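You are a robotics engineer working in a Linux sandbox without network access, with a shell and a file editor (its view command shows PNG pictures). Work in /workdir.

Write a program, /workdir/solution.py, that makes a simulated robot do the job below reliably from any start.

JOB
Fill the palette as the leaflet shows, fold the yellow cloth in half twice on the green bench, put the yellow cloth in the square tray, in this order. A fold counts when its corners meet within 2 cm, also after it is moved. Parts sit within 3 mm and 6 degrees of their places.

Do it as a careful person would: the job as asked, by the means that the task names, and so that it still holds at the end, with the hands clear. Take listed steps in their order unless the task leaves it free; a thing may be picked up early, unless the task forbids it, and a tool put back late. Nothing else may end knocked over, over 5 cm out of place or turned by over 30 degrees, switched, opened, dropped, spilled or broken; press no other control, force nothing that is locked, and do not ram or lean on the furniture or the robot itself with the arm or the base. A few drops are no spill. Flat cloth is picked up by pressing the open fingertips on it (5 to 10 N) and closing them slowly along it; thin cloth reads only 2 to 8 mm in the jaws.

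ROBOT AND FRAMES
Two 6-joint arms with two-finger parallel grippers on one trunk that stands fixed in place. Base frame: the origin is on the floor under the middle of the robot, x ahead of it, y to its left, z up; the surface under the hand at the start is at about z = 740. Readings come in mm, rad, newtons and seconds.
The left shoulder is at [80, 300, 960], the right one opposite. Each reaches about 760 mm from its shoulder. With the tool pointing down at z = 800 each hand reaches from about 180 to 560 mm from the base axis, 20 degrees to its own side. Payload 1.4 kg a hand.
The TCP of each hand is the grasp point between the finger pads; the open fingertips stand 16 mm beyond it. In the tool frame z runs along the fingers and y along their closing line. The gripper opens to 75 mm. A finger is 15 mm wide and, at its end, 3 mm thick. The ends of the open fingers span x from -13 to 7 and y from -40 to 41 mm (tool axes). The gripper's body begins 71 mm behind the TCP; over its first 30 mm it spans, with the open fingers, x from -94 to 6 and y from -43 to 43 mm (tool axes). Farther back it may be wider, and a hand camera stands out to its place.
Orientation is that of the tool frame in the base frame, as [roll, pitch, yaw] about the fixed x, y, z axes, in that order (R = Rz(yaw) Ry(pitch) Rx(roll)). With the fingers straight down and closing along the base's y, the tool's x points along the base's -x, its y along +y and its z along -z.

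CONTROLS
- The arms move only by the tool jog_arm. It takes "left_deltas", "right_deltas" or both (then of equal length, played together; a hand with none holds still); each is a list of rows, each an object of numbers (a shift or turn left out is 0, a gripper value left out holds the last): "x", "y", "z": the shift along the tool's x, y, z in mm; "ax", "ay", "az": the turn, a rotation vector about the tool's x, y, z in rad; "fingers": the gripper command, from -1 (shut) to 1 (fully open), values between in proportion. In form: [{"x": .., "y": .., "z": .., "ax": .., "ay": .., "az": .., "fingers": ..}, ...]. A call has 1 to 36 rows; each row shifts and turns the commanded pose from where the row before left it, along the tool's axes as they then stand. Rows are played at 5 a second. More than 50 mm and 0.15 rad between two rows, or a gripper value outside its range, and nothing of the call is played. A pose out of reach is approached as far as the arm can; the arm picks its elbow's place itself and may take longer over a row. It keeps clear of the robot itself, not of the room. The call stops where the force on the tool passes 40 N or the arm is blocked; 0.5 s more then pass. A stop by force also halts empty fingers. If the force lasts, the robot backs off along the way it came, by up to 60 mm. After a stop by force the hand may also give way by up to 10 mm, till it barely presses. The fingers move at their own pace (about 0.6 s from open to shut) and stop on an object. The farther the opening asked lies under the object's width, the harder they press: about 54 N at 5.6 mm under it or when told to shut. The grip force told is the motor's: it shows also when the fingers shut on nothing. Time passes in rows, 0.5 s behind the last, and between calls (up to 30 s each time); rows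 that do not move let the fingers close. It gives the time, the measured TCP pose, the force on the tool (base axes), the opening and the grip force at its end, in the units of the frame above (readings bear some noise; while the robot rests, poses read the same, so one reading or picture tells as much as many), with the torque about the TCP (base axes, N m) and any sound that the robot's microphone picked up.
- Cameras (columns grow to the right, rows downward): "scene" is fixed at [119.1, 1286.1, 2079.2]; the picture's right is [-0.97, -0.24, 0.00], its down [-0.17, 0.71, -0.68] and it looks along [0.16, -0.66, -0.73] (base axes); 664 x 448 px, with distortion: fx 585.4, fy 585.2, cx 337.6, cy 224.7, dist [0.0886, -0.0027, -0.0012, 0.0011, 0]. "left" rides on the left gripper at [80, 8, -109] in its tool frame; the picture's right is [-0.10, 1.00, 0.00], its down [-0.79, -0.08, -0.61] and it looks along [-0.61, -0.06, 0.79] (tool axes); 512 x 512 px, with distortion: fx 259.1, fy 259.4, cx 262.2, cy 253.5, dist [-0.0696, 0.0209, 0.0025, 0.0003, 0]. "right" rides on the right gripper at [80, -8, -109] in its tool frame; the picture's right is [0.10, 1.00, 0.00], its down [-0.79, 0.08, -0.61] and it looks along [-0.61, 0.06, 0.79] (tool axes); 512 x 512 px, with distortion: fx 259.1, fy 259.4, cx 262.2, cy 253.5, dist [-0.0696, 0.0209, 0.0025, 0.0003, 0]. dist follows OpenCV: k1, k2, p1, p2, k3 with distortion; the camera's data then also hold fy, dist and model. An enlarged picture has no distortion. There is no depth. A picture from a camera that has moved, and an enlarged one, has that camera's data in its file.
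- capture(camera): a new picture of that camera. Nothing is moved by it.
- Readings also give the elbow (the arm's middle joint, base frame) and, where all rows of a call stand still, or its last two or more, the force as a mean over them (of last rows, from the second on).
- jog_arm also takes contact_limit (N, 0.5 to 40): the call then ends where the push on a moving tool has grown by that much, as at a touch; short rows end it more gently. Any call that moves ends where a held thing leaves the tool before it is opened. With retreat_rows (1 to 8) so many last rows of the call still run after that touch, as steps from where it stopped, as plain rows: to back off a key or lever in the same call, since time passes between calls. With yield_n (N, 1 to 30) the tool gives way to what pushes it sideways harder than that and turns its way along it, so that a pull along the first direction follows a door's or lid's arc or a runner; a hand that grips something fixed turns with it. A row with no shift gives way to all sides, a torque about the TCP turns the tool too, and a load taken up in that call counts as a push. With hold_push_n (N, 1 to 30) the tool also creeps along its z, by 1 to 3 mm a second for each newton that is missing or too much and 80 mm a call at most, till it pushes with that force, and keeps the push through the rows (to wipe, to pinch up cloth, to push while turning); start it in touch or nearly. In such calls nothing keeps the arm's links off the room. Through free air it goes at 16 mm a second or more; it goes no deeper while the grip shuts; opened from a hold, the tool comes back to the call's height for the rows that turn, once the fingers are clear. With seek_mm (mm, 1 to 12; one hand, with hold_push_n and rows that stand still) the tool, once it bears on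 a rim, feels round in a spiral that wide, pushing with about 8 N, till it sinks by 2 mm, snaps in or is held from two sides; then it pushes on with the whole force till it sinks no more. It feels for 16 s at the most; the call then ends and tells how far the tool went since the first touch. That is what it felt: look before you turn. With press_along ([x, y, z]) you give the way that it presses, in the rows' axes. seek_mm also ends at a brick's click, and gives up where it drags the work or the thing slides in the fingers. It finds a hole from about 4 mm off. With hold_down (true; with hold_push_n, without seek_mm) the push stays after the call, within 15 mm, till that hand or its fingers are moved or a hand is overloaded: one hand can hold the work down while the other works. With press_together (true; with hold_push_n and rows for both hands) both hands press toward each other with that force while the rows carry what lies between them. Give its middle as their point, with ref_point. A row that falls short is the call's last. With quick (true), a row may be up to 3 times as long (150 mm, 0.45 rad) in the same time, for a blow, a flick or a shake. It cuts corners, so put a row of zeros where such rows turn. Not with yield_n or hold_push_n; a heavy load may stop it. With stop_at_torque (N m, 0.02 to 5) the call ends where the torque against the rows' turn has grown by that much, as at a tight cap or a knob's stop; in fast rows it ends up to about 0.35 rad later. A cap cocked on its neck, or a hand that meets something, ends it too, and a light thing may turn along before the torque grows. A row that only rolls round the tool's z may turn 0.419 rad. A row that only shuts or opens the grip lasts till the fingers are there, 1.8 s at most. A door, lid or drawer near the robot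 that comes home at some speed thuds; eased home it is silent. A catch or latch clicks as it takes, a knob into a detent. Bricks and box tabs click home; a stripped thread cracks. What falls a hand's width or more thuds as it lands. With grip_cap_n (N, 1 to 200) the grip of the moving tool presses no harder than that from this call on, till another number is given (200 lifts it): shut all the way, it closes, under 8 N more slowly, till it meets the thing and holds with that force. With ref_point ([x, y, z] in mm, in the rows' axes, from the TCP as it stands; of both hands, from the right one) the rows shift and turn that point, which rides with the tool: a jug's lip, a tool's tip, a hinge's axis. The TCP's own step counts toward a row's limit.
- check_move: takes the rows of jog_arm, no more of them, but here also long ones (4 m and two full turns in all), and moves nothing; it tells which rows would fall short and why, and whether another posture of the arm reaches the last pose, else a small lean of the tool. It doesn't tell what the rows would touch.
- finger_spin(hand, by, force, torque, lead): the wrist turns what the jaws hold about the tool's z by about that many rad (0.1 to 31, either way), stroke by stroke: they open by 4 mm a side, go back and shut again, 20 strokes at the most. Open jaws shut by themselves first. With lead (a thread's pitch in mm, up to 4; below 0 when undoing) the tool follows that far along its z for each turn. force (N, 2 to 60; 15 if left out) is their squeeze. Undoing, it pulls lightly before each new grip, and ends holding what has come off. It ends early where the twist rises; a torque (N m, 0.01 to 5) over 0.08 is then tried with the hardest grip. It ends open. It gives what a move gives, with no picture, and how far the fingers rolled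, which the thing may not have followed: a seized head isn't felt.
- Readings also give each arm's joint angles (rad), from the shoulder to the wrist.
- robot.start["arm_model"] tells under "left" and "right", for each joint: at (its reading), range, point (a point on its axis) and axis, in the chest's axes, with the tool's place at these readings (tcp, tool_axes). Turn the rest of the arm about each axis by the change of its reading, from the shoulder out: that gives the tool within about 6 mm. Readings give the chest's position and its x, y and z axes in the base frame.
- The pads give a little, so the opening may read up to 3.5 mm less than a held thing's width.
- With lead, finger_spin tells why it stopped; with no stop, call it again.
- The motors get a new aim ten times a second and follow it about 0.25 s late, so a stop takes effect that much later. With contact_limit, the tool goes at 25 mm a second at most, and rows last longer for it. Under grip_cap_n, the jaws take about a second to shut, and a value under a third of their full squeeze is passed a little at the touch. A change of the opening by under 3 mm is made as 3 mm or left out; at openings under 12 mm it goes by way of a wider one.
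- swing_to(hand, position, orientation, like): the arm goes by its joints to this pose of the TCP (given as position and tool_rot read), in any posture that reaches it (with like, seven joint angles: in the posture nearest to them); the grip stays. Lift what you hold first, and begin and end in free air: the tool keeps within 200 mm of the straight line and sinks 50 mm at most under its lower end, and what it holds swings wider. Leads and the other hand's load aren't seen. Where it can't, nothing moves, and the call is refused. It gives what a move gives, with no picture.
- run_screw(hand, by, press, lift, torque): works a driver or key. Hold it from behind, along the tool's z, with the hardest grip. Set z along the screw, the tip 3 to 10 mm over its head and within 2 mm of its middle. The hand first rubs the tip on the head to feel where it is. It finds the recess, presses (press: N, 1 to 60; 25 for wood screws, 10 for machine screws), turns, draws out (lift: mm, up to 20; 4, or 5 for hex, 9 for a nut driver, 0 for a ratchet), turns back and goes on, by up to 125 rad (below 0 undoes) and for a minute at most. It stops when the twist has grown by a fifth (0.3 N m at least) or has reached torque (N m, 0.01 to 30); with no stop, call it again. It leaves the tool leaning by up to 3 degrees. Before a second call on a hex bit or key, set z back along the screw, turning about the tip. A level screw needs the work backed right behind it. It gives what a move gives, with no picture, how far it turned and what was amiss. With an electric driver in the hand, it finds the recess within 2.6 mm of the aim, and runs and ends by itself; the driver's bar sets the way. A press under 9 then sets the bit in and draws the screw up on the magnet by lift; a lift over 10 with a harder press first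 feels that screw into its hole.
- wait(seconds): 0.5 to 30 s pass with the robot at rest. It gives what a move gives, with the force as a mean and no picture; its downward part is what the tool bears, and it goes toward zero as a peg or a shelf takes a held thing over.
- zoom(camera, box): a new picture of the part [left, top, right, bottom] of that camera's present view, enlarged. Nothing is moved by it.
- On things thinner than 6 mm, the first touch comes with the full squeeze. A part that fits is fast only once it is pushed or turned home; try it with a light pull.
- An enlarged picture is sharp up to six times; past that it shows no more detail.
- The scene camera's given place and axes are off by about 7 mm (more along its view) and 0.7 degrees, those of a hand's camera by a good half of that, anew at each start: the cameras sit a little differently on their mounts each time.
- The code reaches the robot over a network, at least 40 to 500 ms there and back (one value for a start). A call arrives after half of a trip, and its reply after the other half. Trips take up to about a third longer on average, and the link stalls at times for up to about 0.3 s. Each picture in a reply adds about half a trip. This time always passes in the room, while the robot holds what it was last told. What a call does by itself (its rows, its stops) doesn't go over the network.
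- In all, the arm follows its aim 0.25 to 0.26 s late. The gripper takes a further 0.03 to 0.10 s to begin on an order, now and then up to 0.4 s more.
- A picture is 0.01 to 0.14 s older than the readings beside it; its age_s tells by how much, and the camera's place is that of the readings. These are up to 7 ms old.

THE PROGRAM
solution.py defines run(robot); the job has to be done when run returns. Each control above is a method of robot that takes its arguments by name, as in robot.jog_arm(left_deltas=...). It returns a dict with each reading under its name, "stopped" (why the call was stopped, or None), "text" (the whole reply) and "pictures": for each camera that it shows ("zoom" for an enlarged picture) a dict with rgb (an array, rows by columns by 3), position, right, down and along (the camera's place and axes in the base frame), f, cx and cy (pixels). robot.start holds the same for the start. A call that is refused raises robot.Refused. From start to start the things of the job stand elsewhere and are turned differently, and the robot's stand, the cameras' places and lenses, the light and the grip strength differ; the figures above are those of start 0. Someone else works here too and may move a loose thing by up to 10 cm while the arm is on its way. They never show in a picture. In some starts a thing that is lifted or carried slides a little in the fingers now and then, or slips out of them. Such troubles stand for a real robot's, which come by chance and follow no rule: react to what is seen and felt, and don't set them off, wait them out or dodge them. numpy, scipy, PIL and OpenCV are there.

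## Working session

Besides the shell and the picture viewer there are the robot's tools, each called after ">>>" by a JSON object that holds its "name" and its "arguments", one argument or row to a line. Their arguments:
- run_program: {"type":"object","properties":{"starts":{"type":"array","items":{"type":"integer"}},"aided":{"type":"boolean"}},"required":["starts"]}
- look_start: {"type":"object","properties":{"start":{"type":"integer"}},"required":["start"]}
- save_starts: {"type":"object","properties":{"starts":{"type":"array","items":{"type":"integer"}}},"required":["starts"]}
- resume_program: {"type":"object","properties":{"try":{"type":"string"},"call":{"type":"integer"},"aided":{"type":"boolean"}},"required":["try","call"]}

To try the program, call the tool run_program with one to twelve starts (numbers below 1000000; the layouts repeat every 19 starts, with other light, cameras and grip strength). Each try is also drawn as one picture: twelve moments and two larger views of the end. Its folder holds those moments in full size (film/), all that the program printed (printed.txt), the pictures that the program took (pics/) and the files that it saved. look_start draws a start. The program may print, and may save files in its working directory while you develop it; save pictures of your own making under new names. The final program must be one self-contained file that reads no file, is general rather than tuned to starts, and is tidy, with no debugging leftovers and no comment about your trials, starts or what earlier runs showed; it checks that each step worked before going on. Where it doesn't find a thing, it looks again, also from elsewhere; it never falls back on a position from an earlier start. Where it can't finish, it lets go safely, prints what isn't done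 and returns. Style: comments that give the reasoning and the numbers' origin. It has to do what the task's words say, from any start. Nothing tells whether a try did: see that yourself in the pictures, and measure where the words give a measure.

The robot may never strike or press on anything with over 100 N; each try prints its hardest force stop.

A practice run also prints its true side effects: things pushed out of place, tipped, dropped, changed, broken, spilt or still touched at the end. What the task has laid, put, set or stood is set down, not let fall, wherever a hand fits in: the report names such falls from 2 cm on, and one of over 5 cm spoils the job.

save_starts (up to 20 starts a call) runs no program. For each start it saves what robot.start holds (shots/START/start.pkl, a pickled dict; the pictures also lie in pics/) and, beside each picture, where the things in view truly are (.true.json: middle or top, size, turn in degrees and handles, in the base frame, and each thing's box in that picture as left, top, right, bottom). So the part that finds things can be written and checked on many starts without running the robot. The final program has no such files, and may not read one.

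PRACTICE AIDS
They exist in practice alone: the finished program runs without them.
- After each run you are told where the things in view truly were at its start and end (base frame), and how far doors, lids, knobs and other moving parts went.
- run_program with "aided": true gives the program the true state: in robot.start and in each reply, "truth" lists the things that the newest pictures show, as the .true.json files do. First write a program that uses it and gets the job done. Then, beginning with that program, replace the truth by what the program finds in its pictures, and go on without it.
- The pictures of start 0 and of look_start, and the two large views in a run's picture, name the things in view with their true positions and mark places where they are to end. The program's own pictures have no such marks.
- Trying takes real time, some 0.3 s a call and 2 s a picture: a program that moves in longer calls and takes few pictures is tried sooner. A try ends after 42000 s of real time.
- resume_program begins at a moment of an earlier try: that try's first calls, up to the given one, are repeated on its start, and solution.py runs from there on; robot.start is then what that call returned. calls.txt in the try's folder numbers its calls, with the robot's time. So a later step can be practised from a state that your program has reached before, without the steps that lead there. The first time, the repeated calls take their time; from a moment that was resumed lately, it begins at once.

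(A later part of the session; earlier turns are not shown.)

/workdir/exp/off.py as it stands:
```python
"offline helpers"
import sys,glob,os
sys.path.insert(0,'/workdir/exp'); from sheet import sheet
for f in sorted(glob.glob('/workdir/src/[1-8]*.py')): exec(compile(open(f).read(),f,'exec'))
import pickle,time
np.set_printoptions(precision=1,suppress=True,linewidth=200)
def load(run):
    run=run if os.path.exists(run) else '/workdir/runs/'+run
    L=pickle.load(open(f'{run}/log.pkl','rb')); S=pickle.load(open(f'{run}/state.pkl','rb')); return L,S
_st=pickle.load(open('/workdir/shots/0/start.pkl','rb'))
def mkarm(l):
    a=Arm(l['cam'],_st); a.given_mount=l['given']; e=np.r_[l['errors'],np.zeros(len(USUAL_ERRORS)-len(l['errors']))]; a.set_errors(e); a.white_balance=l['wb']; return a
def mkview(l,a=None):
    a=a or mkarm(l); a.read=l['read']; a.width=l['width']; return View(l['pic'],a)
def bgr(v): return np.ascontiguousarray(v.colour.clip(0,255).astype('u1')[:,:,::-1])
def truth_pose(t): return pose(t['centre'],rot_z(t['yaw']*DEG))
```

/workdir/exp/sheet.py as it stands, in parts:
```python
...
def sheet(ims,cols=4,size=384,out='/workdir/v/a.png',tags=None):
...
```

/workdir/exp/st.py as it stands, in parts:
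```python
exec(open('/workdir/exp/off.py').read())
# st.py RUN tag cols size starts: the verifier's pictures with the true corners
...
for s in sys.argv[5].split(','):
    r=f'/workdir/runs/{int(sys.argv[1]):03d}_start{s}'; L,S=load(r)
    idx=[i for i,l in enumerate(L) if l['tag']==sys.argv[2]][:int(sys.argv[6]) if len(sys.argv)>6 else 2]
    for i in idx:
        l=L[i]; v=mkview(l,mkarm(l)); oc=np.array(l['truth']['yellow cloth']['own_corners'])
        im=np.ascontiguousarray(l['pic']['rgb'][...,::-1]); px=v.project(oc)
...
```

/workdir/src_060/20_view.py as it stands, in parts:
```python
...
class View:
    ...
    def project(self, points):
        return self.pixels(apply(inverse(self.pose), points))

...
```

View /workdir/v/a.png

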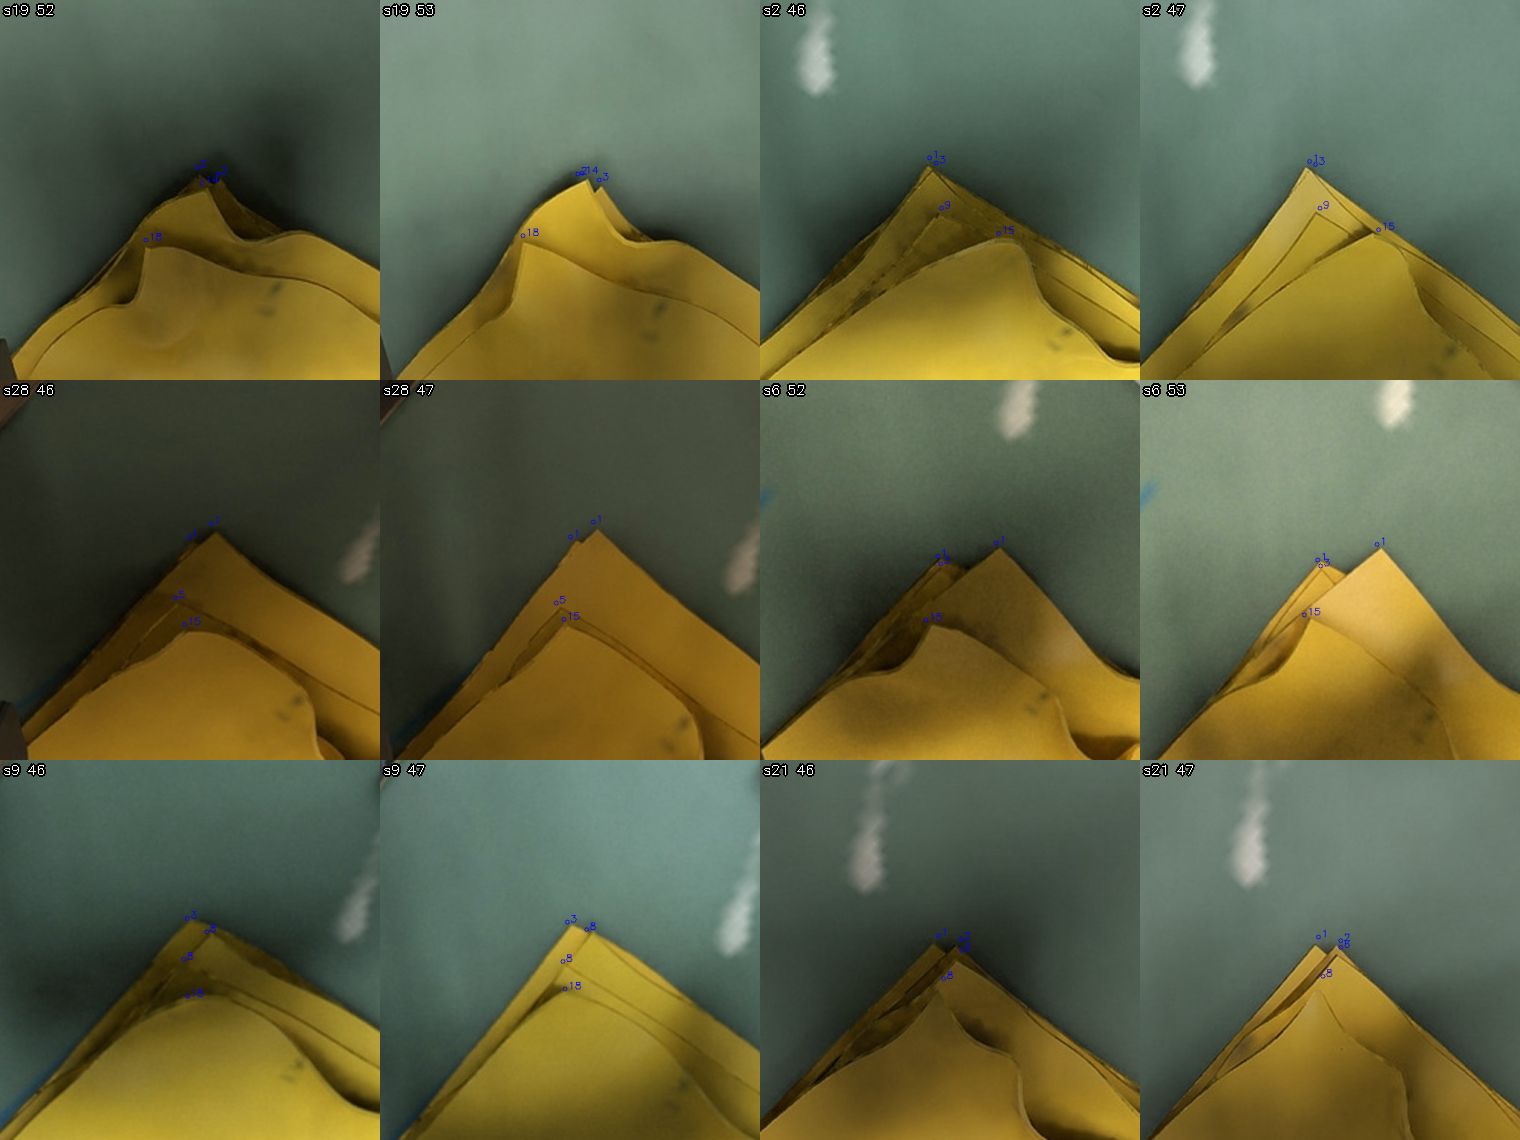

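```bash
cd /workdir; timeout 550 python3 exp/rounds.py 60 44,47,6,9,21,10,14 125; grep -E "SEEN|  area|TAKE|  pinch|guess|TROUBLE|  hang|  half|  sight" runs/060_start25/notes.txt | cut -c1-200 | sed -n 22,75p
```

```text
   sight right tip [ 306.8 -112.   741.5] edges [array([307. , -69.2, 741.5]), array([ 346.9, -113.7,  741.5])] true [ 309. -114.  747.] log 31
   sight left tip [306.3 195.9 741.5] edges [array([304.3, 155.9, 741.5]), array([349. , 195.1, 741.5])] true [306. 196. 741.] log 32
   sight right tip [ 308.3 -110.5  741.5] edges [array([307.7, -68. , 741.5]), array([ 349.4, -112.9,  741.5])] true [ 309. -114.  747.] log 33
SEEN L1 [306, 201, 741] 2-1 [2, -4, 3] | L4 [314, -111, 744] 3-4 [2, 18, -1] d [5, 18] top 759.0 log 38
  area 0.52 True [324.2 161.2 324.2 161.2] call 206 log 38 t 275.5 real 631
   sight left tip [314.4 199.8 741.5] edges [array([315.3, 160.8, 741.5]), array([354. , 201.8, 741.5])] true [311. 199. 741.] log 45
SEEN L1 [296, 187, 741] 2 [1, -3, 2] 3 [6, -14, 3] 4 [3, -13, 5] max 16 top 761.0 log 52
  area 0.27 True [162.4 165.1 162.4 165.1] call 284 log 52 t 379.5 real 914
SEEN L1 [338, -21, 746] 2 [1, 0, 3] 3 [13, -20, 4] 4 [8, -27, 4] max 28 top 769.0 log 65
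  area 0.27 True [167.7 164.  167.7 164. ] call 340 log 65 t 456.0 real 1074
  hang L1 [308, 41, 840] 2-1 [48, 163, 221] | L4 [330, -49, 1043] 3-4 [-11, 212, 0] d [279, 212] top 1079.0 log 78
  half 96 154 [0, 0]
SEEN [[599, 228, 742], [565, 181, 749], [541, -55, 742], [399, 49, 748]] d [ 58 176 212 237 268 289] 0.45 778.0
  area 0.49 True [292.4 235.2 292.4 235.2] call 447 log 82 t 617.1 real 1568
TAKE [('left', False, 0.8, 0, 12), ('right', True, 1.5, 3, 8)]
  sight left False [601.2 216.5 740. ] [7.1 0.  0. ] true [-2.2 11.5  2. ] log 92
  pinch left slid [10.5 -6.5  5.9] w 3.0 3.0 lean 0.49 yaw -73 held [20.8  3.1 12.2]
  sight right True [400.9  47.5 740. ] [ 0.6 13.1  0. ] true [-2.9  7.5  8. ] log 93
  pinch right slid [17.4 15.3  1.5] w 2.2 2.2 lean 0.49 yaw 25 held [8.2 7.6 3.4]
  hang [[550, 189, 1044], [556, 151, 861], [614, -76, 798], [532, -77, 1060]] d [187 243 267 275 304 367] 0.19 1073.0
  half 121 154 [12, 31]
  hang [[550, 190, 1044], [560, 168, 864], [605, -82, 795], [532, -77, 1060]] d [182 263 268 275 315 373] 0.17 1073.0
  half 121 168 [12, 31]
SEEN [[290, 199, 741], [419, 158, 741], [543, -102, 741], [229, -85, 745]] d [135 288 291 308 314 393] 0.68 771.0
  area 0.70 True [290.4 305.8 290.4 305.8] call 537 log 102 t 730.1 real 1746
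TAKE [('right', True, 1.0, 3, 6)]
  sight right True [229.9 -87.8 740. ] [-0.3  9.2  0. ] true [-0.9  2.8  5. ] log 102
  pinch right slid [5.9 0.4 0.5] w 2.6 2.6 lean 0.0 yaw 73 held [22.6 -1.3  8. ]
   guess [240.1  42.  740. ] [] log 103
   guess [239.8 -10.  740. ] [] log 105
TROUBLE no second corner comes out of the cloth [('advance', 2603), ('g', 2706), ('spread', 2254), ('take_edge', 2246), ('peel', 2215)]
SEEN [[404, 98, 743], [410, 119, 742], [330, -89, 741], [509, 81, 742]] d [ 22 106 106 201 223 247] 0.3 802.0
  area 0.29 True [249.5 176.2 249.5 176.2] call 578 log 111 t 785.8 real 1854
TAKE [('left', True, 1.5, 1, 5), ('right', True, 1.5, 2, 4)]
  sight left True [414.9 119.2 740. ] [-8.  -1.2  0. ] true [-4.9 -0.2  2. ] log 111
  pinch left slid [11.5 -7.5  5.2] w 3.0 3.0 lean 0.07 yaw -145 held [ 9.   0.2 19.3]
  sight right True [331.6 -92.2 740. ] [-0.6  2.4  0. ] true [-1.6  3.2  1. ] log 112
  pinch right slid [17.1 15.4 -0.6] w 2.6 2.6 lean 0.63 yaw 93 held [17.1 -1.2  1.7]
  hang [[548, 184, 1045], [577, 34, 806], [548, -97, 1051], [593, 87, 868]] d [ 83 207 263 279 281 284] 0.18 1067.0
  half 130 130 [22, 31]
  hang [[547, 194, 1046], [565, 4, 820], [549, -161, 1052], [553, 54, 883]] d [ 81 215 273 285 296 355] 0.18 1068.0
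  half 168 168 [22, 31]
SEEN [[287, 189, 741], [452, 4, 743], [297, -171, 769], [400, 56, 752]] d [ 74 175 235 248 250 361] 0.34 777.0
  area 0.34 True [367.6 172.6 367.6 172.6] call 632 log 121 t 860.2 real 2045
TAKE [('left', True, 1.5, 1, 7), ('right', False, 1.4, 2, 30)]
  sight right False [ 295.1 -179.7  740. ] [-1.7 11.2  0. ] true [ 1.9  8.7 29. ] log 121
  pinch right slid [ 0.   0.5 -2.7] w 7.8 7.0 lean 0.07 yaw 70 held [  9.6   0.5 -18.5]
  sight left True [457.9   0.5 740. ] [-14.9  -1.7   0. ] true [-5.9  2.5  4. ] log 122
  pinch left slid [-2.3 -2.1  7.8] w 2.2 2.2 lean 0.56 yaw -143 held [25.2 12.5  9.5]
  hang [[312, 155, 770], [355, 193, 1051], [336, -100, 1077], [249, -25, 851]] d [207 254 287 295 314 400] 0.12 1081.0
  half 131 154 [14, 28]
  hang [[311, 148, 771], [354, 195, 1052], [337, -102, 1076], [246, -10, 864]] d [195 248 288 298 298 395] 0.11 1081.0
  half 134 168 [14, 28]
SEEN [[308, 188, 744], [607, 194, 741], [605, -102, 752], [363, -99, 746]] d [242 292 296 299 381 415] 0.79 773.0
```

View /workdir/v/a.png

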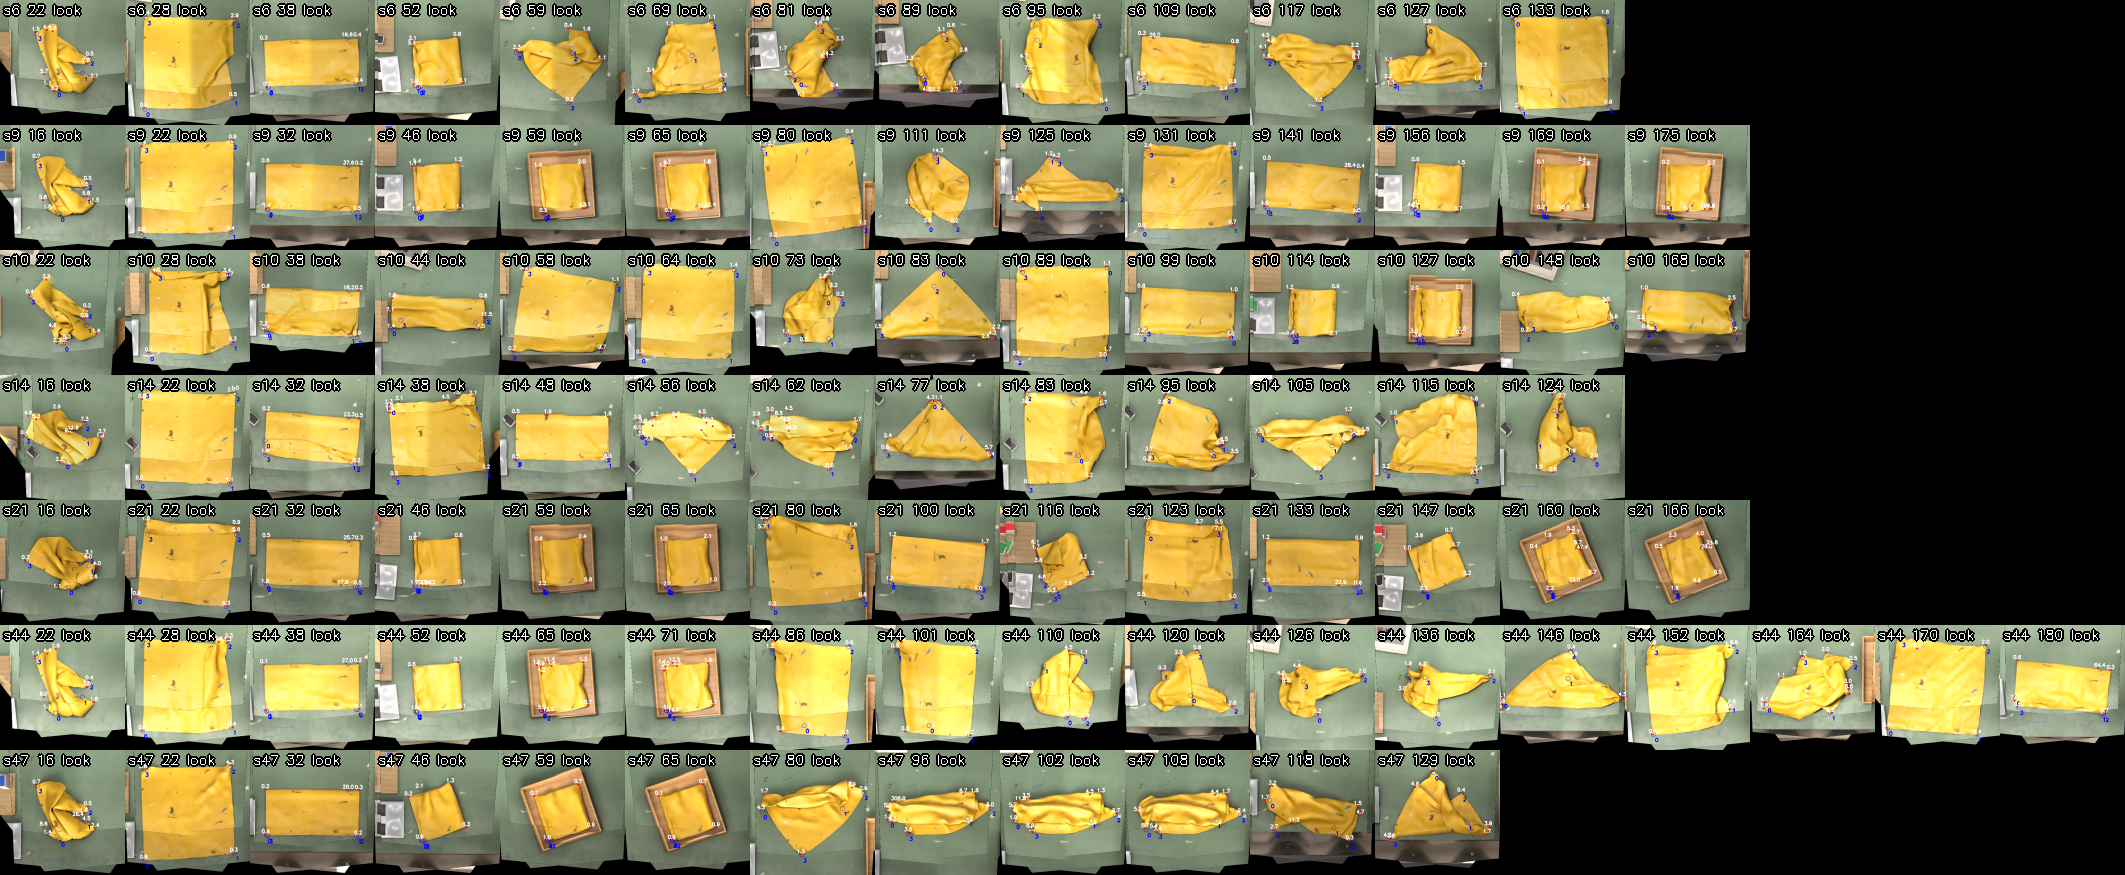

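```bash
cd /workdir; cat > exp/st2.py <<'E'
exec(open('/workdir/exp/off.py').read())
# st2.py RUN cols size start:log,...  hand pictures with the true corners
ims=[];tags=[];C={}
for part in sys.argv[4:]:
    s,ids=part.split(':'); L,S=load(f'/workdir/runs/{int(sys.argv[1]):03d}_start{s}')
    for i in map(int,ids.split(',')):
        l=L[i]
        im=np.ascontiguousarray(l['pic']['rgb'][...,::-1])
        if l['cam']!='scene':
            v=mkview(l,mkarm(l)); oc=np.array(l['truth']['yellow cloth']['own_corners']); px=v.project(oc)
            for p,q in zip(px,oc):
                if np.isfinite(p).all() and abs(p).max()<2000: P=tuple(p.astype(int)); cv2.circle(im,P,4,(255,0,0),1); cv2.putText(im,'%d'%(q[2]-740),(P[0]+4,P[1]),0,.5,(255,0,0),2)
        ims.append(im); tags.append(f's{s} {i} {l["cam"][0]} {l["tag"]}')
sheet(ims,int(sys.argv[2]),int(sys.argv[3]),tags=tags)
E
for s in 14 10 21 44 6 9 2; do echo == $s; grep -E "  back|  near|  over L1 .*2-1|DROPPED|swept L1 .*2-1|GAP|   tips .*floor|  pinch|  half" runs/060_start$s/notes.txt | cut -c1-170 > /tmp/o$s; done; sed -n 1,200p /tmp/o14 | head -42 | tail -38; echo; tail -22 /tmp/o9; echo; tail -14 /tmp/o44
```

```text
== 14
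== 10
== 21
== 44
== 6
== 9
== 2
  pinch left slid [11.2 -0.6  2.9] w 2.3 2.3 lean 0.07 yaw -91 held [ 7.  -1.1 -3.6]
  pinch right slid [9.7 2.7 1.7] w 2.3 2.3 lean 0.14 yaw 89 held [24.2  7.4 14. ]
  half 129 130 [25, 28]
  back L1 [319, 211, 754] 2-1 [125, -8, 114] | L4 [290, -98, 741] 3-4 [145, 13, 109] d [169, 182] top 868.0 log 24
  near L1 [319, 211, 754] 2-1 [48, -16, 82] | L4 [287, -99, 741] 3-4 [68, 5, 73] d [96, 100] top 836.0 log 26
  over L1 [314, 212, 754] 2-1 [29, -21, 12] | L4 [285, -100, 741] 3-4 [29, 4, 13] d [38, 32] top 766.0 log 28
   tips [array([332.4, 184.8, 750.3]), array([319.3, -73.2, 749.9])] floor [743, 742]
DROPPED L1 [311, 212, 754] 2-1 [42, -2, -4] | L4 [278, -101, 741] 3-4 [11, 15, 8] d [42, 20] top 760.0 log 28
   swept L1 [327, 216, 754] 2-1 [44, -3, -10] | L4 [276, -95, 741] 3-4 [11, 15, 8] d [45, 20] top 760.0 log 28
   swept L1 [315, 211, 754] 2-1 [47, 1, -9] | L4 [293, -103, 741] 3-4 [4, 16, 2] d [48, 17] top 759.0 log 28
  GAP left [34. 38.] log 33
  half 134 154 [0, 0]
  pinch left slid [12.9 -2.8  2.6] w 1.9 1.9 lean 0.0 yaw -86 held [ 19.6  -0.9 -16.2]
  pinch right slid [8.2 4.3 0.5] w 2.3 2.3 lean 0.21 yaw 94 held [23.   0.4  8.1]
  half 130 128 [29, 29]
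  back L1 [298, 224, 751] 2-1 [145, -10, 128] | L4 [293, -85, 741] 3-4 [149, -1, 112] d [194, 186] top 879.0 log 40
  near L1 [298, 224, 751] 2-1 [63, -4, 96] | L4 [293, -85, 741] 3-4 [70, 5, 76] d [115, 103] top 847.0 log 42
  over L1 [298, 224, 752] 2-1 [42, -4, 25] | L4 [296, -87, 741] 3-4 [33, 7, 15] d [49, 37] top 777.0 log 44
   tips [array([322.3, 197.8, 752.5]), array([325.3, -58.1, 749.6])] floor [743, 740]
DROPPED L1 [294, 226, 748] 2-1 [-3, 2, 4] | L4 [295, -87, 741] 3-4 [20, 4, 5] d [5, 21] top 761.0 log 44
   swept L1 [311, 229, 747] 2-1 [-2, 3, 3] | L4 [292, -82, 741] 3-4 [19, 3, 5] d [5, 20] top 761.0 log 44
   swept L1 [305, 225, 747] 2-1 [-2, 3, 3] | L4 [308, -87, 741] 3-4 [20, 6, 3] d [5, 21] top 755.0 log 44
  GAP left [1. 1.] log 49
  GAP right [35. 38.] log 51
  half 122 154 [0, 0]
  pinch left slid [4.  2.1 0.4] w 8.0 8.0 lean 0.14 yaw -96 held [-2.7 -2.6 16.9]
  pinch right slid [20.3  9.1 -1.5] w 3.4 3.4 lean 0.21 yaw 144 held [-19.7   0.2   6.1]
  half 147 154 [11, 2]
  half 149 168 [11, 2]
  pinch left slid [12.4 -0.9  7.5] w 0.0 0.0 lean 0.21 yaw -87 held [ 27.  -37.9  11.1]
  pinch left slid [13.3 -0.9  4.8] w 2.3 2.3 lean 0.21 yaw -87 held [ 28.6 -16.4  14.6]
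  pinch right slid [18.1 11.  -0.6] w 2.3 2.3 lean 0.42 yaw 72 held [21.4  1.9  2.7]
  half 127 128 [27, 31]
  back L1 [534, 70, 741] 2-1 [-100, 152, 95] | L4 [546, 67, 748] 3-4 [-107, -151, 106] d [205, 213] top 878.0 log 65
  back L1 [523, 79, 748] 2-1 [-87, 145, 90] | L4 [510, 68, 741] 3-4 [-72, -151, 113] d [192, 202] top 879.0 log 67
  half 165 168 [27, 31]
  pinch right slid [0.7 2.5 2.2] w 2.7 2.7 lean 0.28 yaw 77 held [6.8 0.5 1.4]
  pinch left slid [-0.6  1.8  5.8] w 2.7 2.7 lean 0.28 yaw -149 held [24.7  0.7  1.8]

  half 126 127 [28, 31]
  back L1 [531, 124, 743] 2-1 [-146, 23, 106] | L4 [534, 98, 741] 3-4 [-93, -206, 103] d [182, 248] top 868.0 log 113
  back L1 [538, 128, 743] 2-1 [-151, 22, 107] | L4 [537, 99, 741] 3-4 [-97, -206, 102] d [186, 249] top 868.0 log 115
  half 159 168 [28, 31]
  pinch right slid [2.9 4.4 2. ] w 2.8 2.8 lean 0.28 yaw 70 held [10.9 -2.6  0.2]
  pinch left slid [1.8 1.3 4.5] w 2.2 2.2 lean 0.07 yaw -125 held [-2.  11.8 20.6]
  half 146 154 [18, 23]
  half 148 168 [18, 23]
  pinch left slid [11.3 -0.8  3.2] w 2.2 2.2 lean 0.0 yaw -88 held [22.7 -9.4 18.7]
  pinch right slid [8.9 2.8 1.5] w 2.2 2.2 lean 0.07 yaw 92 held [26.3  3.7 16.9]
  half 130 130 [26, 28]
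  back L1 [302, 185, 763] 2-1 [131, 20, 82] | L4 [296, -111, 749] 3-4 [144, 5, 95] d [156, 173] top 863.0 log 133
  near L1 [302, 185, 763] 2-1 [52, 14, 49] | L4 [296, -111, 749] 3-4 [68, 1, 63] d [73, 93] top 831.0 log 135
  over L1 [301, 186, 763] 2-1 [12, 14, -9] | L4 [295, -110, 749] 3-4 [26, 3, 3] d [21, 26] top 765.0 log 137
   tips [array([322.9, 177.9, 752.5]), array([326. , -82.5, 751. ])] floor [743, 741]
DROPPED L1 [295, 191, 758] 2-1 [10, 13, -10] | L4 [292, -112, 748] 3-4 [15, 2, 2] d [19, 15] top 760.0 log 137
   swept L1 [304, 200, 747] 2-1 [6, 9, 4] | L4 [290, -108, 747] 3-4 [14, 3, 2] d [12, 14] top 758.0 log 137
   swept L1 [297, 199, 744] 2-1 [5, 8, 3] | L4 [293, -111, 744] 3-4 [28, 5, -1] d [10, 28] top 758.0 log 137
  GAP left [9. 9.] log 142
  GAP right [15. 16.] log 144
  GAP left [14. 13.] log 157
  GAP left [17. 16.] log 170

  half 126 154 [15, 31]
  half 129 168 [15, 31]
  pinch left slid [12.2 -1.2  2.3] w 2.5 2.3 lean 0.07 yaw -95 held [29.4 -1.3 13.5]
  pinch right slid [ 7.4  1.9 -0.1] w 2.3 2.3 lean 0.07 yaw 85 held [28.2  3.9 14.8]
  half 131 131 [25, 27]
  back L1 [296, 170, 741] 2-1 [146, 35, 106] | L4 [289, -113, 750] 3-4 [152, 2, 98] d [184, 181] top 864.0 log 172
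  near L1 [296, 170, 741] 2-1 [58, 33, 75] | L4 [289, -113, 750] 3-4 [67, 2, 64] d [100, 93] top 831.0 log 174
  over L1 [288, 182, 741] 2-1 [29, 22, 13] | L4 [290, -113, 749] 3-4 [26, 3, 5] d [39, 27] top 767.0 log 176
   tips [array([320.8, 175.4, 751.8]), array([320.8, -85.3, 748.9])] floor [742, 740]
DROPPED L1 [285, 186, 741] 2-1 [23, 17, 8] | L4 [289, -113, 745] 3-4 [9, 4, 0] d [30, 10] top 760.0 log 176
   swept L1 [298, 192, 741] 2-1 [35, 13, 0] | L4 [288, -111, 745] 3-4 [9, 5, 1] d [37, 10] top 758.0 log 176
   swept L1 [291, 193, 741] 2-1 [33, 11, 1] | L4 [276, -102, 743] 3-4 [2, 9, 6] d [35, 11] top 758.0 log 176
  GAP left [24. 22.] log 181
  GAP right [11.  9.] log 183
```

```bash
cd /workdir; timeout 500 python3 exp/st2.py 60 4 450 14:32,33,50,51 9:143,144 44:180,181 2:66,67 10:101,102
```

```text
(no output)
```

View /workdir/v/a.png

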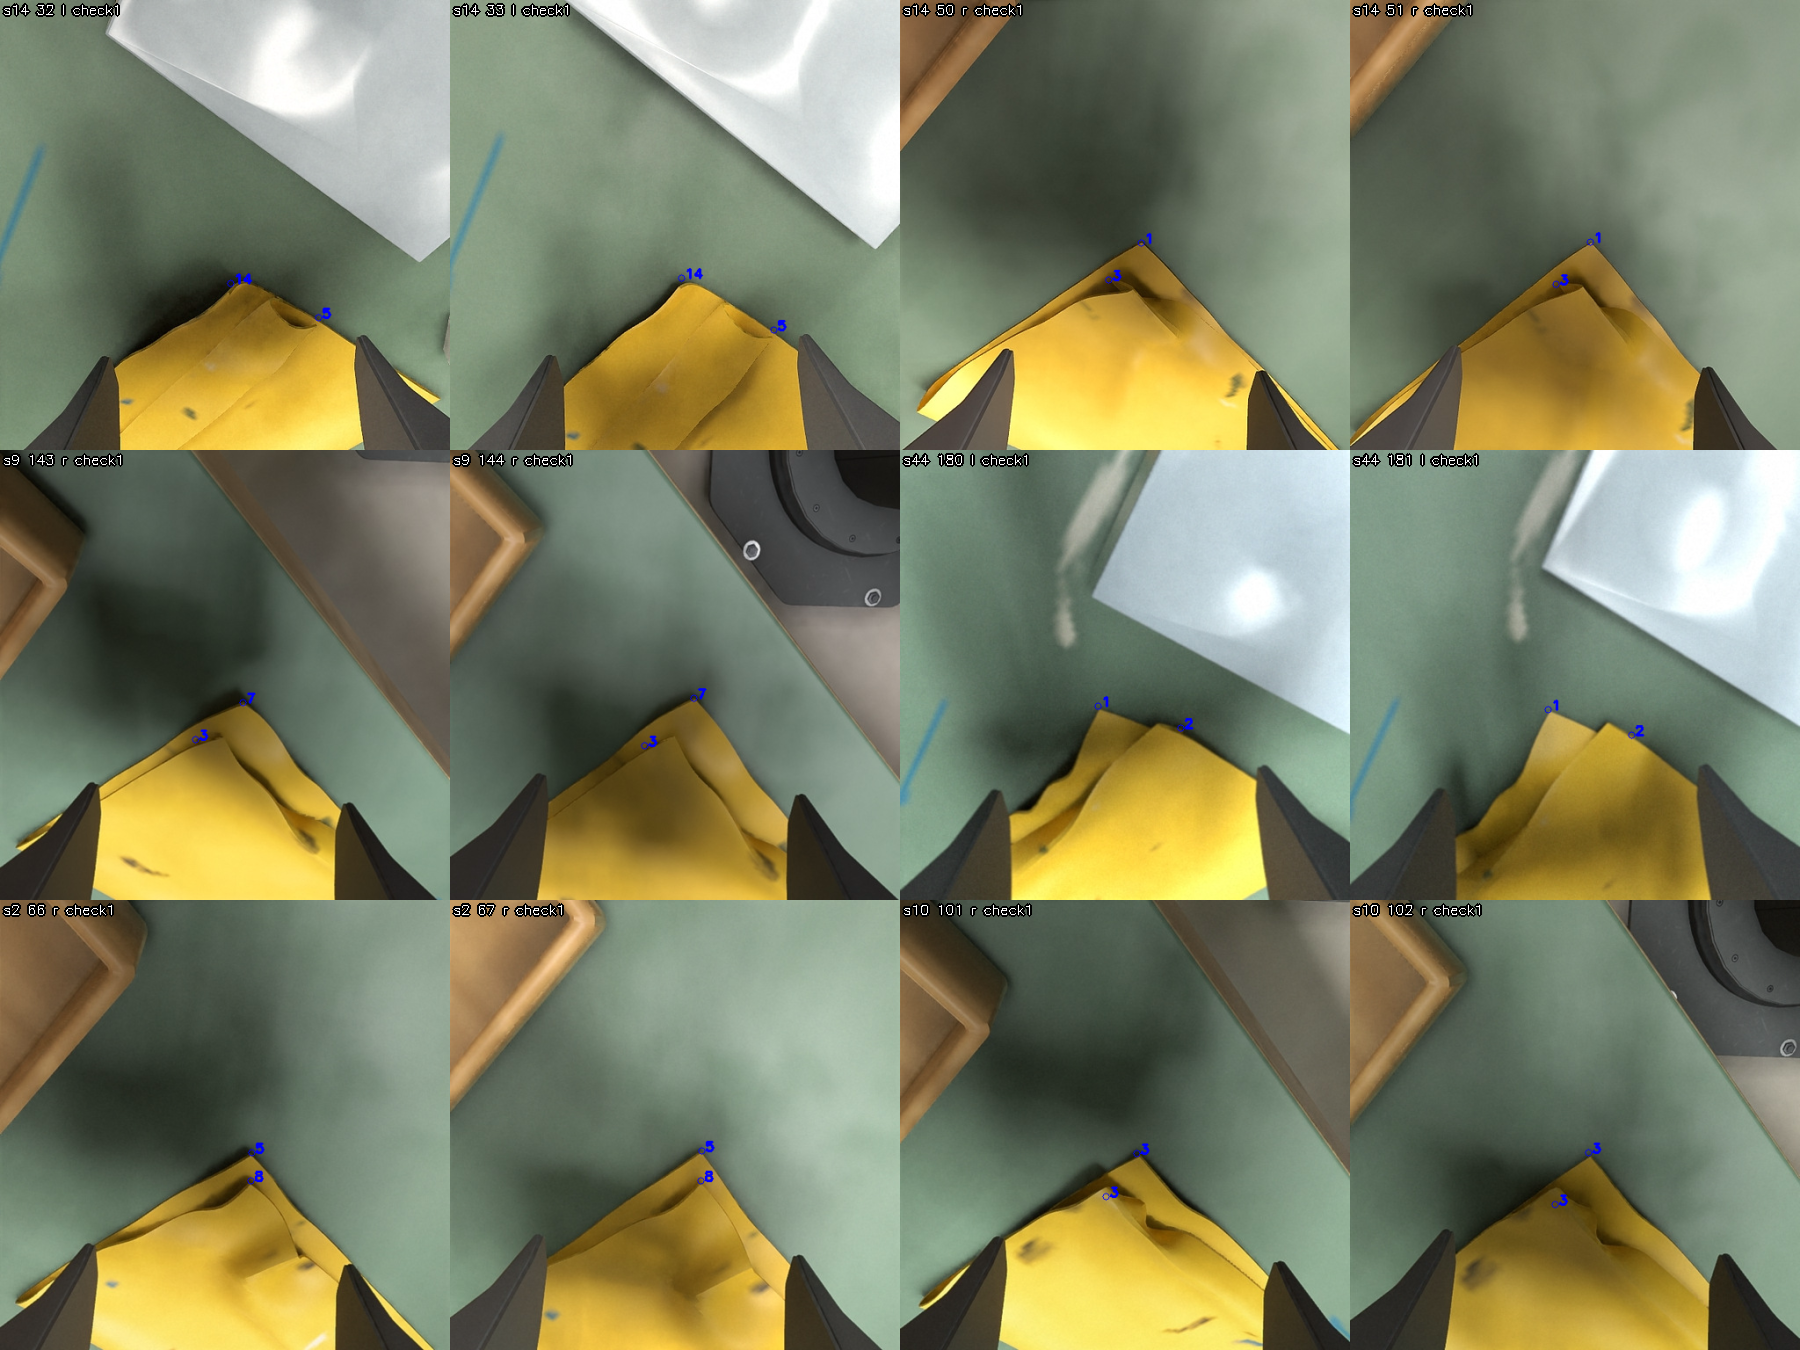

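```bash
cd /workdir; cat exp/vset.py; cat exp/v5.py; sed -n 140,241p src/60_clothsee.py
```

```text
"vset.py FIRSTRUN LASTRUN: appends the inspection pictures of runs to v/set/"
exec(open('/workdir/exp/off.py').read())
os.makedirs('/workdir/v/set',exist_ok=True); n=0
class Jpg:
    def __init__(s,a): s.b=cv2.imencode('.jpg',np.ascontiguousarray(a),[cv2.IMWRITE_JPEG_QUALITY,98,cv2.IMWRITE_JPEG_SAMPLING_FACTOR,cv2.IMWRITE_JPEG_SAMPLING_FACTOR_444])[1]
    def __reduce__(s): return cv2.imdecode,(s.b,1)
for d in sorted(glob.glob('/workdir/runs/0[4-9][0-9]_start*')):
    if not int(sys.argv[1])<=int(os.path.basename(d)[:3])<=int(sys.argv[2]) or not os.path.exists(d+'/log.pkl'): continue
    try: L=pickle.load(open(d+'/log.pkl','rb'))
    except Exception as e: continue
    for i,l in enumerate(L):
        if l['tag'].rstrip('0123456789_') in('check','stack','intray') and l['cam']!='scene' and l['pic']['f']>500:
            l=dict(l,run=os.path.basename(d),i=i,truth={k:v for k,v in l['truth'].items() if k in('yellow cloth','square tray')}); l['pic']=dict(l['pic'],rgb=Jpg(l['pic']['rgb']))
            pickle.dump(l,open(f"/workdir/v/set/{l['run']}_{i:03d}.pkl",'wb')); n+=1
print(n)
"verifier on v/set: v5.py TAGS [first run]"
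exec(open('/workdir/exp/off.py').read())
res={}
for f in sorted(glob.glob('/workdir/v/set/*.pkl')):
    if int(os.path.basename(f)[:3])<int((sys.argv+[0])[2]): continue
    l=pickle.load(open(f,'rb')); t=l['tag']
    if t not in sys.argv[1].split(','): continue
    v=mkview(l); C=np.array(l['truth']['yellow cloth']['own_corners']); mid=v.on_plane(np.array([256.,256.]),745)
    C=C[np.argsort(norm(C-mid))[:2 if t=='check1' else 4]]; c=C.mean(0); m=np.array(l['truth']['yellow cloth']['centre']); outward=level(np.pi*0.75*np.sign(c[1]-m[1])); d=norm(C[:,None]-C).max()
    if d>80: continue
    P=stacked_corners(v,at_height(c,745),outward); ray=unit(c-v.pose[:3,3])
    w=lambda P:norm((P-np.outer(P@ray,ray))[:,None]-(P-np.outer(P@ray,ray))).max()
    res.setdefault((t,round(d),l['run'],l['cam']),[]).append('%d:%.0f'%(l['i'],99 if P is None else w(P)))
for k in sorted(res): print(k[0],k[1],k[2][:3]+'_'+k[2][9:],k[3][0],*res[k],end=' | ')
        # A disc of 30 mm radius that is moved about in the outline gets within 13 mm of a square corner.
        core = depth_inside(self.mask, grid.cell) > 30
        beyond = (depth_inside(~core, grid.cell) - 30) * self.mask
        labels, count = ndimage.label(beyond > 4)
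        for cell in ndimage.maximum_position(beyond, labels, range(1, count + 1)):
            if beyond[cell] > 15 and core.any():
                point = places[cell]
                last = places[(labels == labels[cell]) & (beyond > beyond[cell] - 15)].mean(0)
                inward = unit(min(places[core], key=lambda place: norm(place - last)) - last)
                ends.append(End(last + inward * ((point - last) @ inward), inward, min(beyond[cell], 45) / 30))
        for corner in self.corners:
            wedge = corner.point + 55 * np.array([level(heading(corner.inward) + turn) for turn in (-0.5, 0, 0.5)])
            flat = corner.doubt < 2 and grid.sample(self.mask, wedge).min() > 0.5
            merit = np.interp(corner.doubt, [0.6, 2, 6], [1.5, 0.6, 0.2]) if flat else np.interp(corner.doubt, [2, 6], [0.5, 0.2])
            rivals = [end for end in ends if norm(end.point - corner.point) < 35]
            if all(end.merit < merit for end in rivals):
                ends = [end for end in ends if end not in rivals] + [End(corner.point, corner.inward, merit, flat, corner.height)]
        return ends


def see_cloth(rig, middle):
    """Both hands look down on the cloth, on its near part and on its far part."""
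    draw_back(rig)
    for _ in range(3):
        views = []
        for x in np.clip(middle[0] + np.array([-105, 10]), [255, 300], [400, 470]):
            places = {arm: np.array([x, np.clip(middle[1], -130, 130) + arm.side * 150, 1000]) for arm in rig.arms}
            rig.move_both({arm: [leaning(arm, place, 0.0)] for arm, place in places.items()}, opening=JAW)
            views += [rig.look(arm, middle, 470) for arm in rig.arms]
        cloth = Cloth(views)
        if cloth.whole and norm(cloth.middle - middle) < 110:
            break
        middle = cloth.middle
    return cloth


def yellow_near(view, point, reach):
    """The places level with a point, and within a reach of it, at which a picture shows the nearest piece of cloth."""
    grid, z = Grid(point - reach, point + reach, 0.6), max(point[2], CLOTH_TOP)
    places = grid.points(z)
    distance = norm(places - point)
    yellow = ndimage.binary_opening(view.from_above(materials(view)[2], grid, z) > 0.5, iterations=2) & (distance < reach)
    labels, _ = ndimage.label(yellow)
    return places[yellow & (labels == labels.flat[np.where(yellow, distance, np.inf).argmin()])]


def outermost(view, point, outward, reach, band=np.inf):
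    """The cloth's last point along a direction, near a point and within a band about the line through it; or None."""
    places = yellow_near(view, point, reach)
    places = places[abs((places - point) @ np.cross(UP, outward)) < band]
    if len(places) < 50:
        return None
    along = places @ outward
    last = places[along > along.max() - 0.7].mean(0)
    return last if norm(last - point) < reach - 4 else None


def rims_in(view, yellow):
    """Mask of the thin lines and sharp steps in the cloth; stains and shadows are softer or shorter."""
    bright = view.colour[..., :2].sum(2)
    bright = bright / np.sqrt(blur(bright, 6) + 20)  # grain grows with the root of the brightness
    x, y = np.mgrid[-9:10, -9:10]
    fine, soft = np.zeros((2,) + bright.shape)
    for angle in np.arange(12) * np.pi / 12:
        for lines, width in ((fine, 1.2), (soft, 3.0)):
            across, along = (x * np.cos(angle) + y * np.sin(angle)) / width, (y * np.cos(angle) - x * np.sin(angle)) / 3.5
            bell = np.exp(-(across ** 2 + along ** 2) / 2)
            kernel = bell * (across ** 2 - (bell * across ** 2).sum() / bell.sum()) / bell.sum()
            np.maximum(lines, abs(cv2.filter2D(bright, -1, kernel)), out=lines)
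    labels, _ = ndimage.label(fine > 2 * np.median(fine[yellow]) + 0.3 * ndimage.maximum_filter(soft, 5), np.ones((3, 3)))
    lengths = np.array([0] + [np.hypot(*[part.stop - part.start for part in box]) for box in ndimage.find_objects(labels)])
    return (lengths > 26)[labels]


def stacked_corners(view, corner, outward):
    """The corners that a close picture shows where several ought to meet, the top one first; None if no flat one lies on top.

    The top corner is the tip of the outermost wedge of cloth that no rim crosses. The others show in the outline.
    """
    tint = blur(view.colour[..., 0] - view.colour[..., 2], 0.8)  # the cloth tints the shadow beside it, but only faintly
    yellow = materials(view)[2] & (tint > 0.3 * ndimage.maximum_filter(tint, 9)) & (tint > 0.17 * ndimage.maximum_filter(tint, 45))
    yellow = ndimage.binary_fill_holes(largest_part(ndimage.binary_opening(yellow, iterations=2)))
    if not yellow.any():
        return None
    grid, z = Grid(corner - 100, corner + 100, 0.5), CLOTH_TOP + 4
    places = grid.points(z)
    cloth, hidden = view.from_above(yellow, grid, z) > 0.5, view.from_above(view.clear_of_hand(4), grid, z) < 0.5
    smooth = cloth & (view.from_above(rims_in(view, yellow), grid, z) < 0.3)
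    wedge = np.zeros((281, 281), np.float32)
    cv2.fillConvexPoly(wedge, np.int32([140.5 - cells * level(heading(outward) + turn)[:2] for cells, turn in ((0, 0), (124, -0.42), (124, 0.42))]), 1)
    fits = smooth & (cv2.filter2D((~smooth & ~hidden).astype(np.float32), -1, wedge) < 2.5)
    if not fits.any():
        return None
    columns, rows = max(cv2.findContours(cloth.astype(np.uint8), cv2.RETR_EXTERNAL, cv2.CHAIN_APPROX_NONE)[0], key=len)[:, 0].T
    outline, share = places[rows, columns], blur(cloth, 5)[rows, columns]
    seen = ~ndimage.binary_dilation(hidden, iterations=8)[rows, columns] & (norm(outline - corner) < 55)
    if not seen.any():
        return None
    # Cloth fills half of the ring round a point of a straight edge, a quarter of that round a corner.
    sharp = seen & (share == ndimage.minimum_filter1d(share, 25, mode="wrap")) & (share < 0.42)
    top, last = (points[(points @ outward).argmax()] for points in (places[fits], outline[seen]))
    return np.vstack([top + outward * 1.5, last, outline[sharp]])
```

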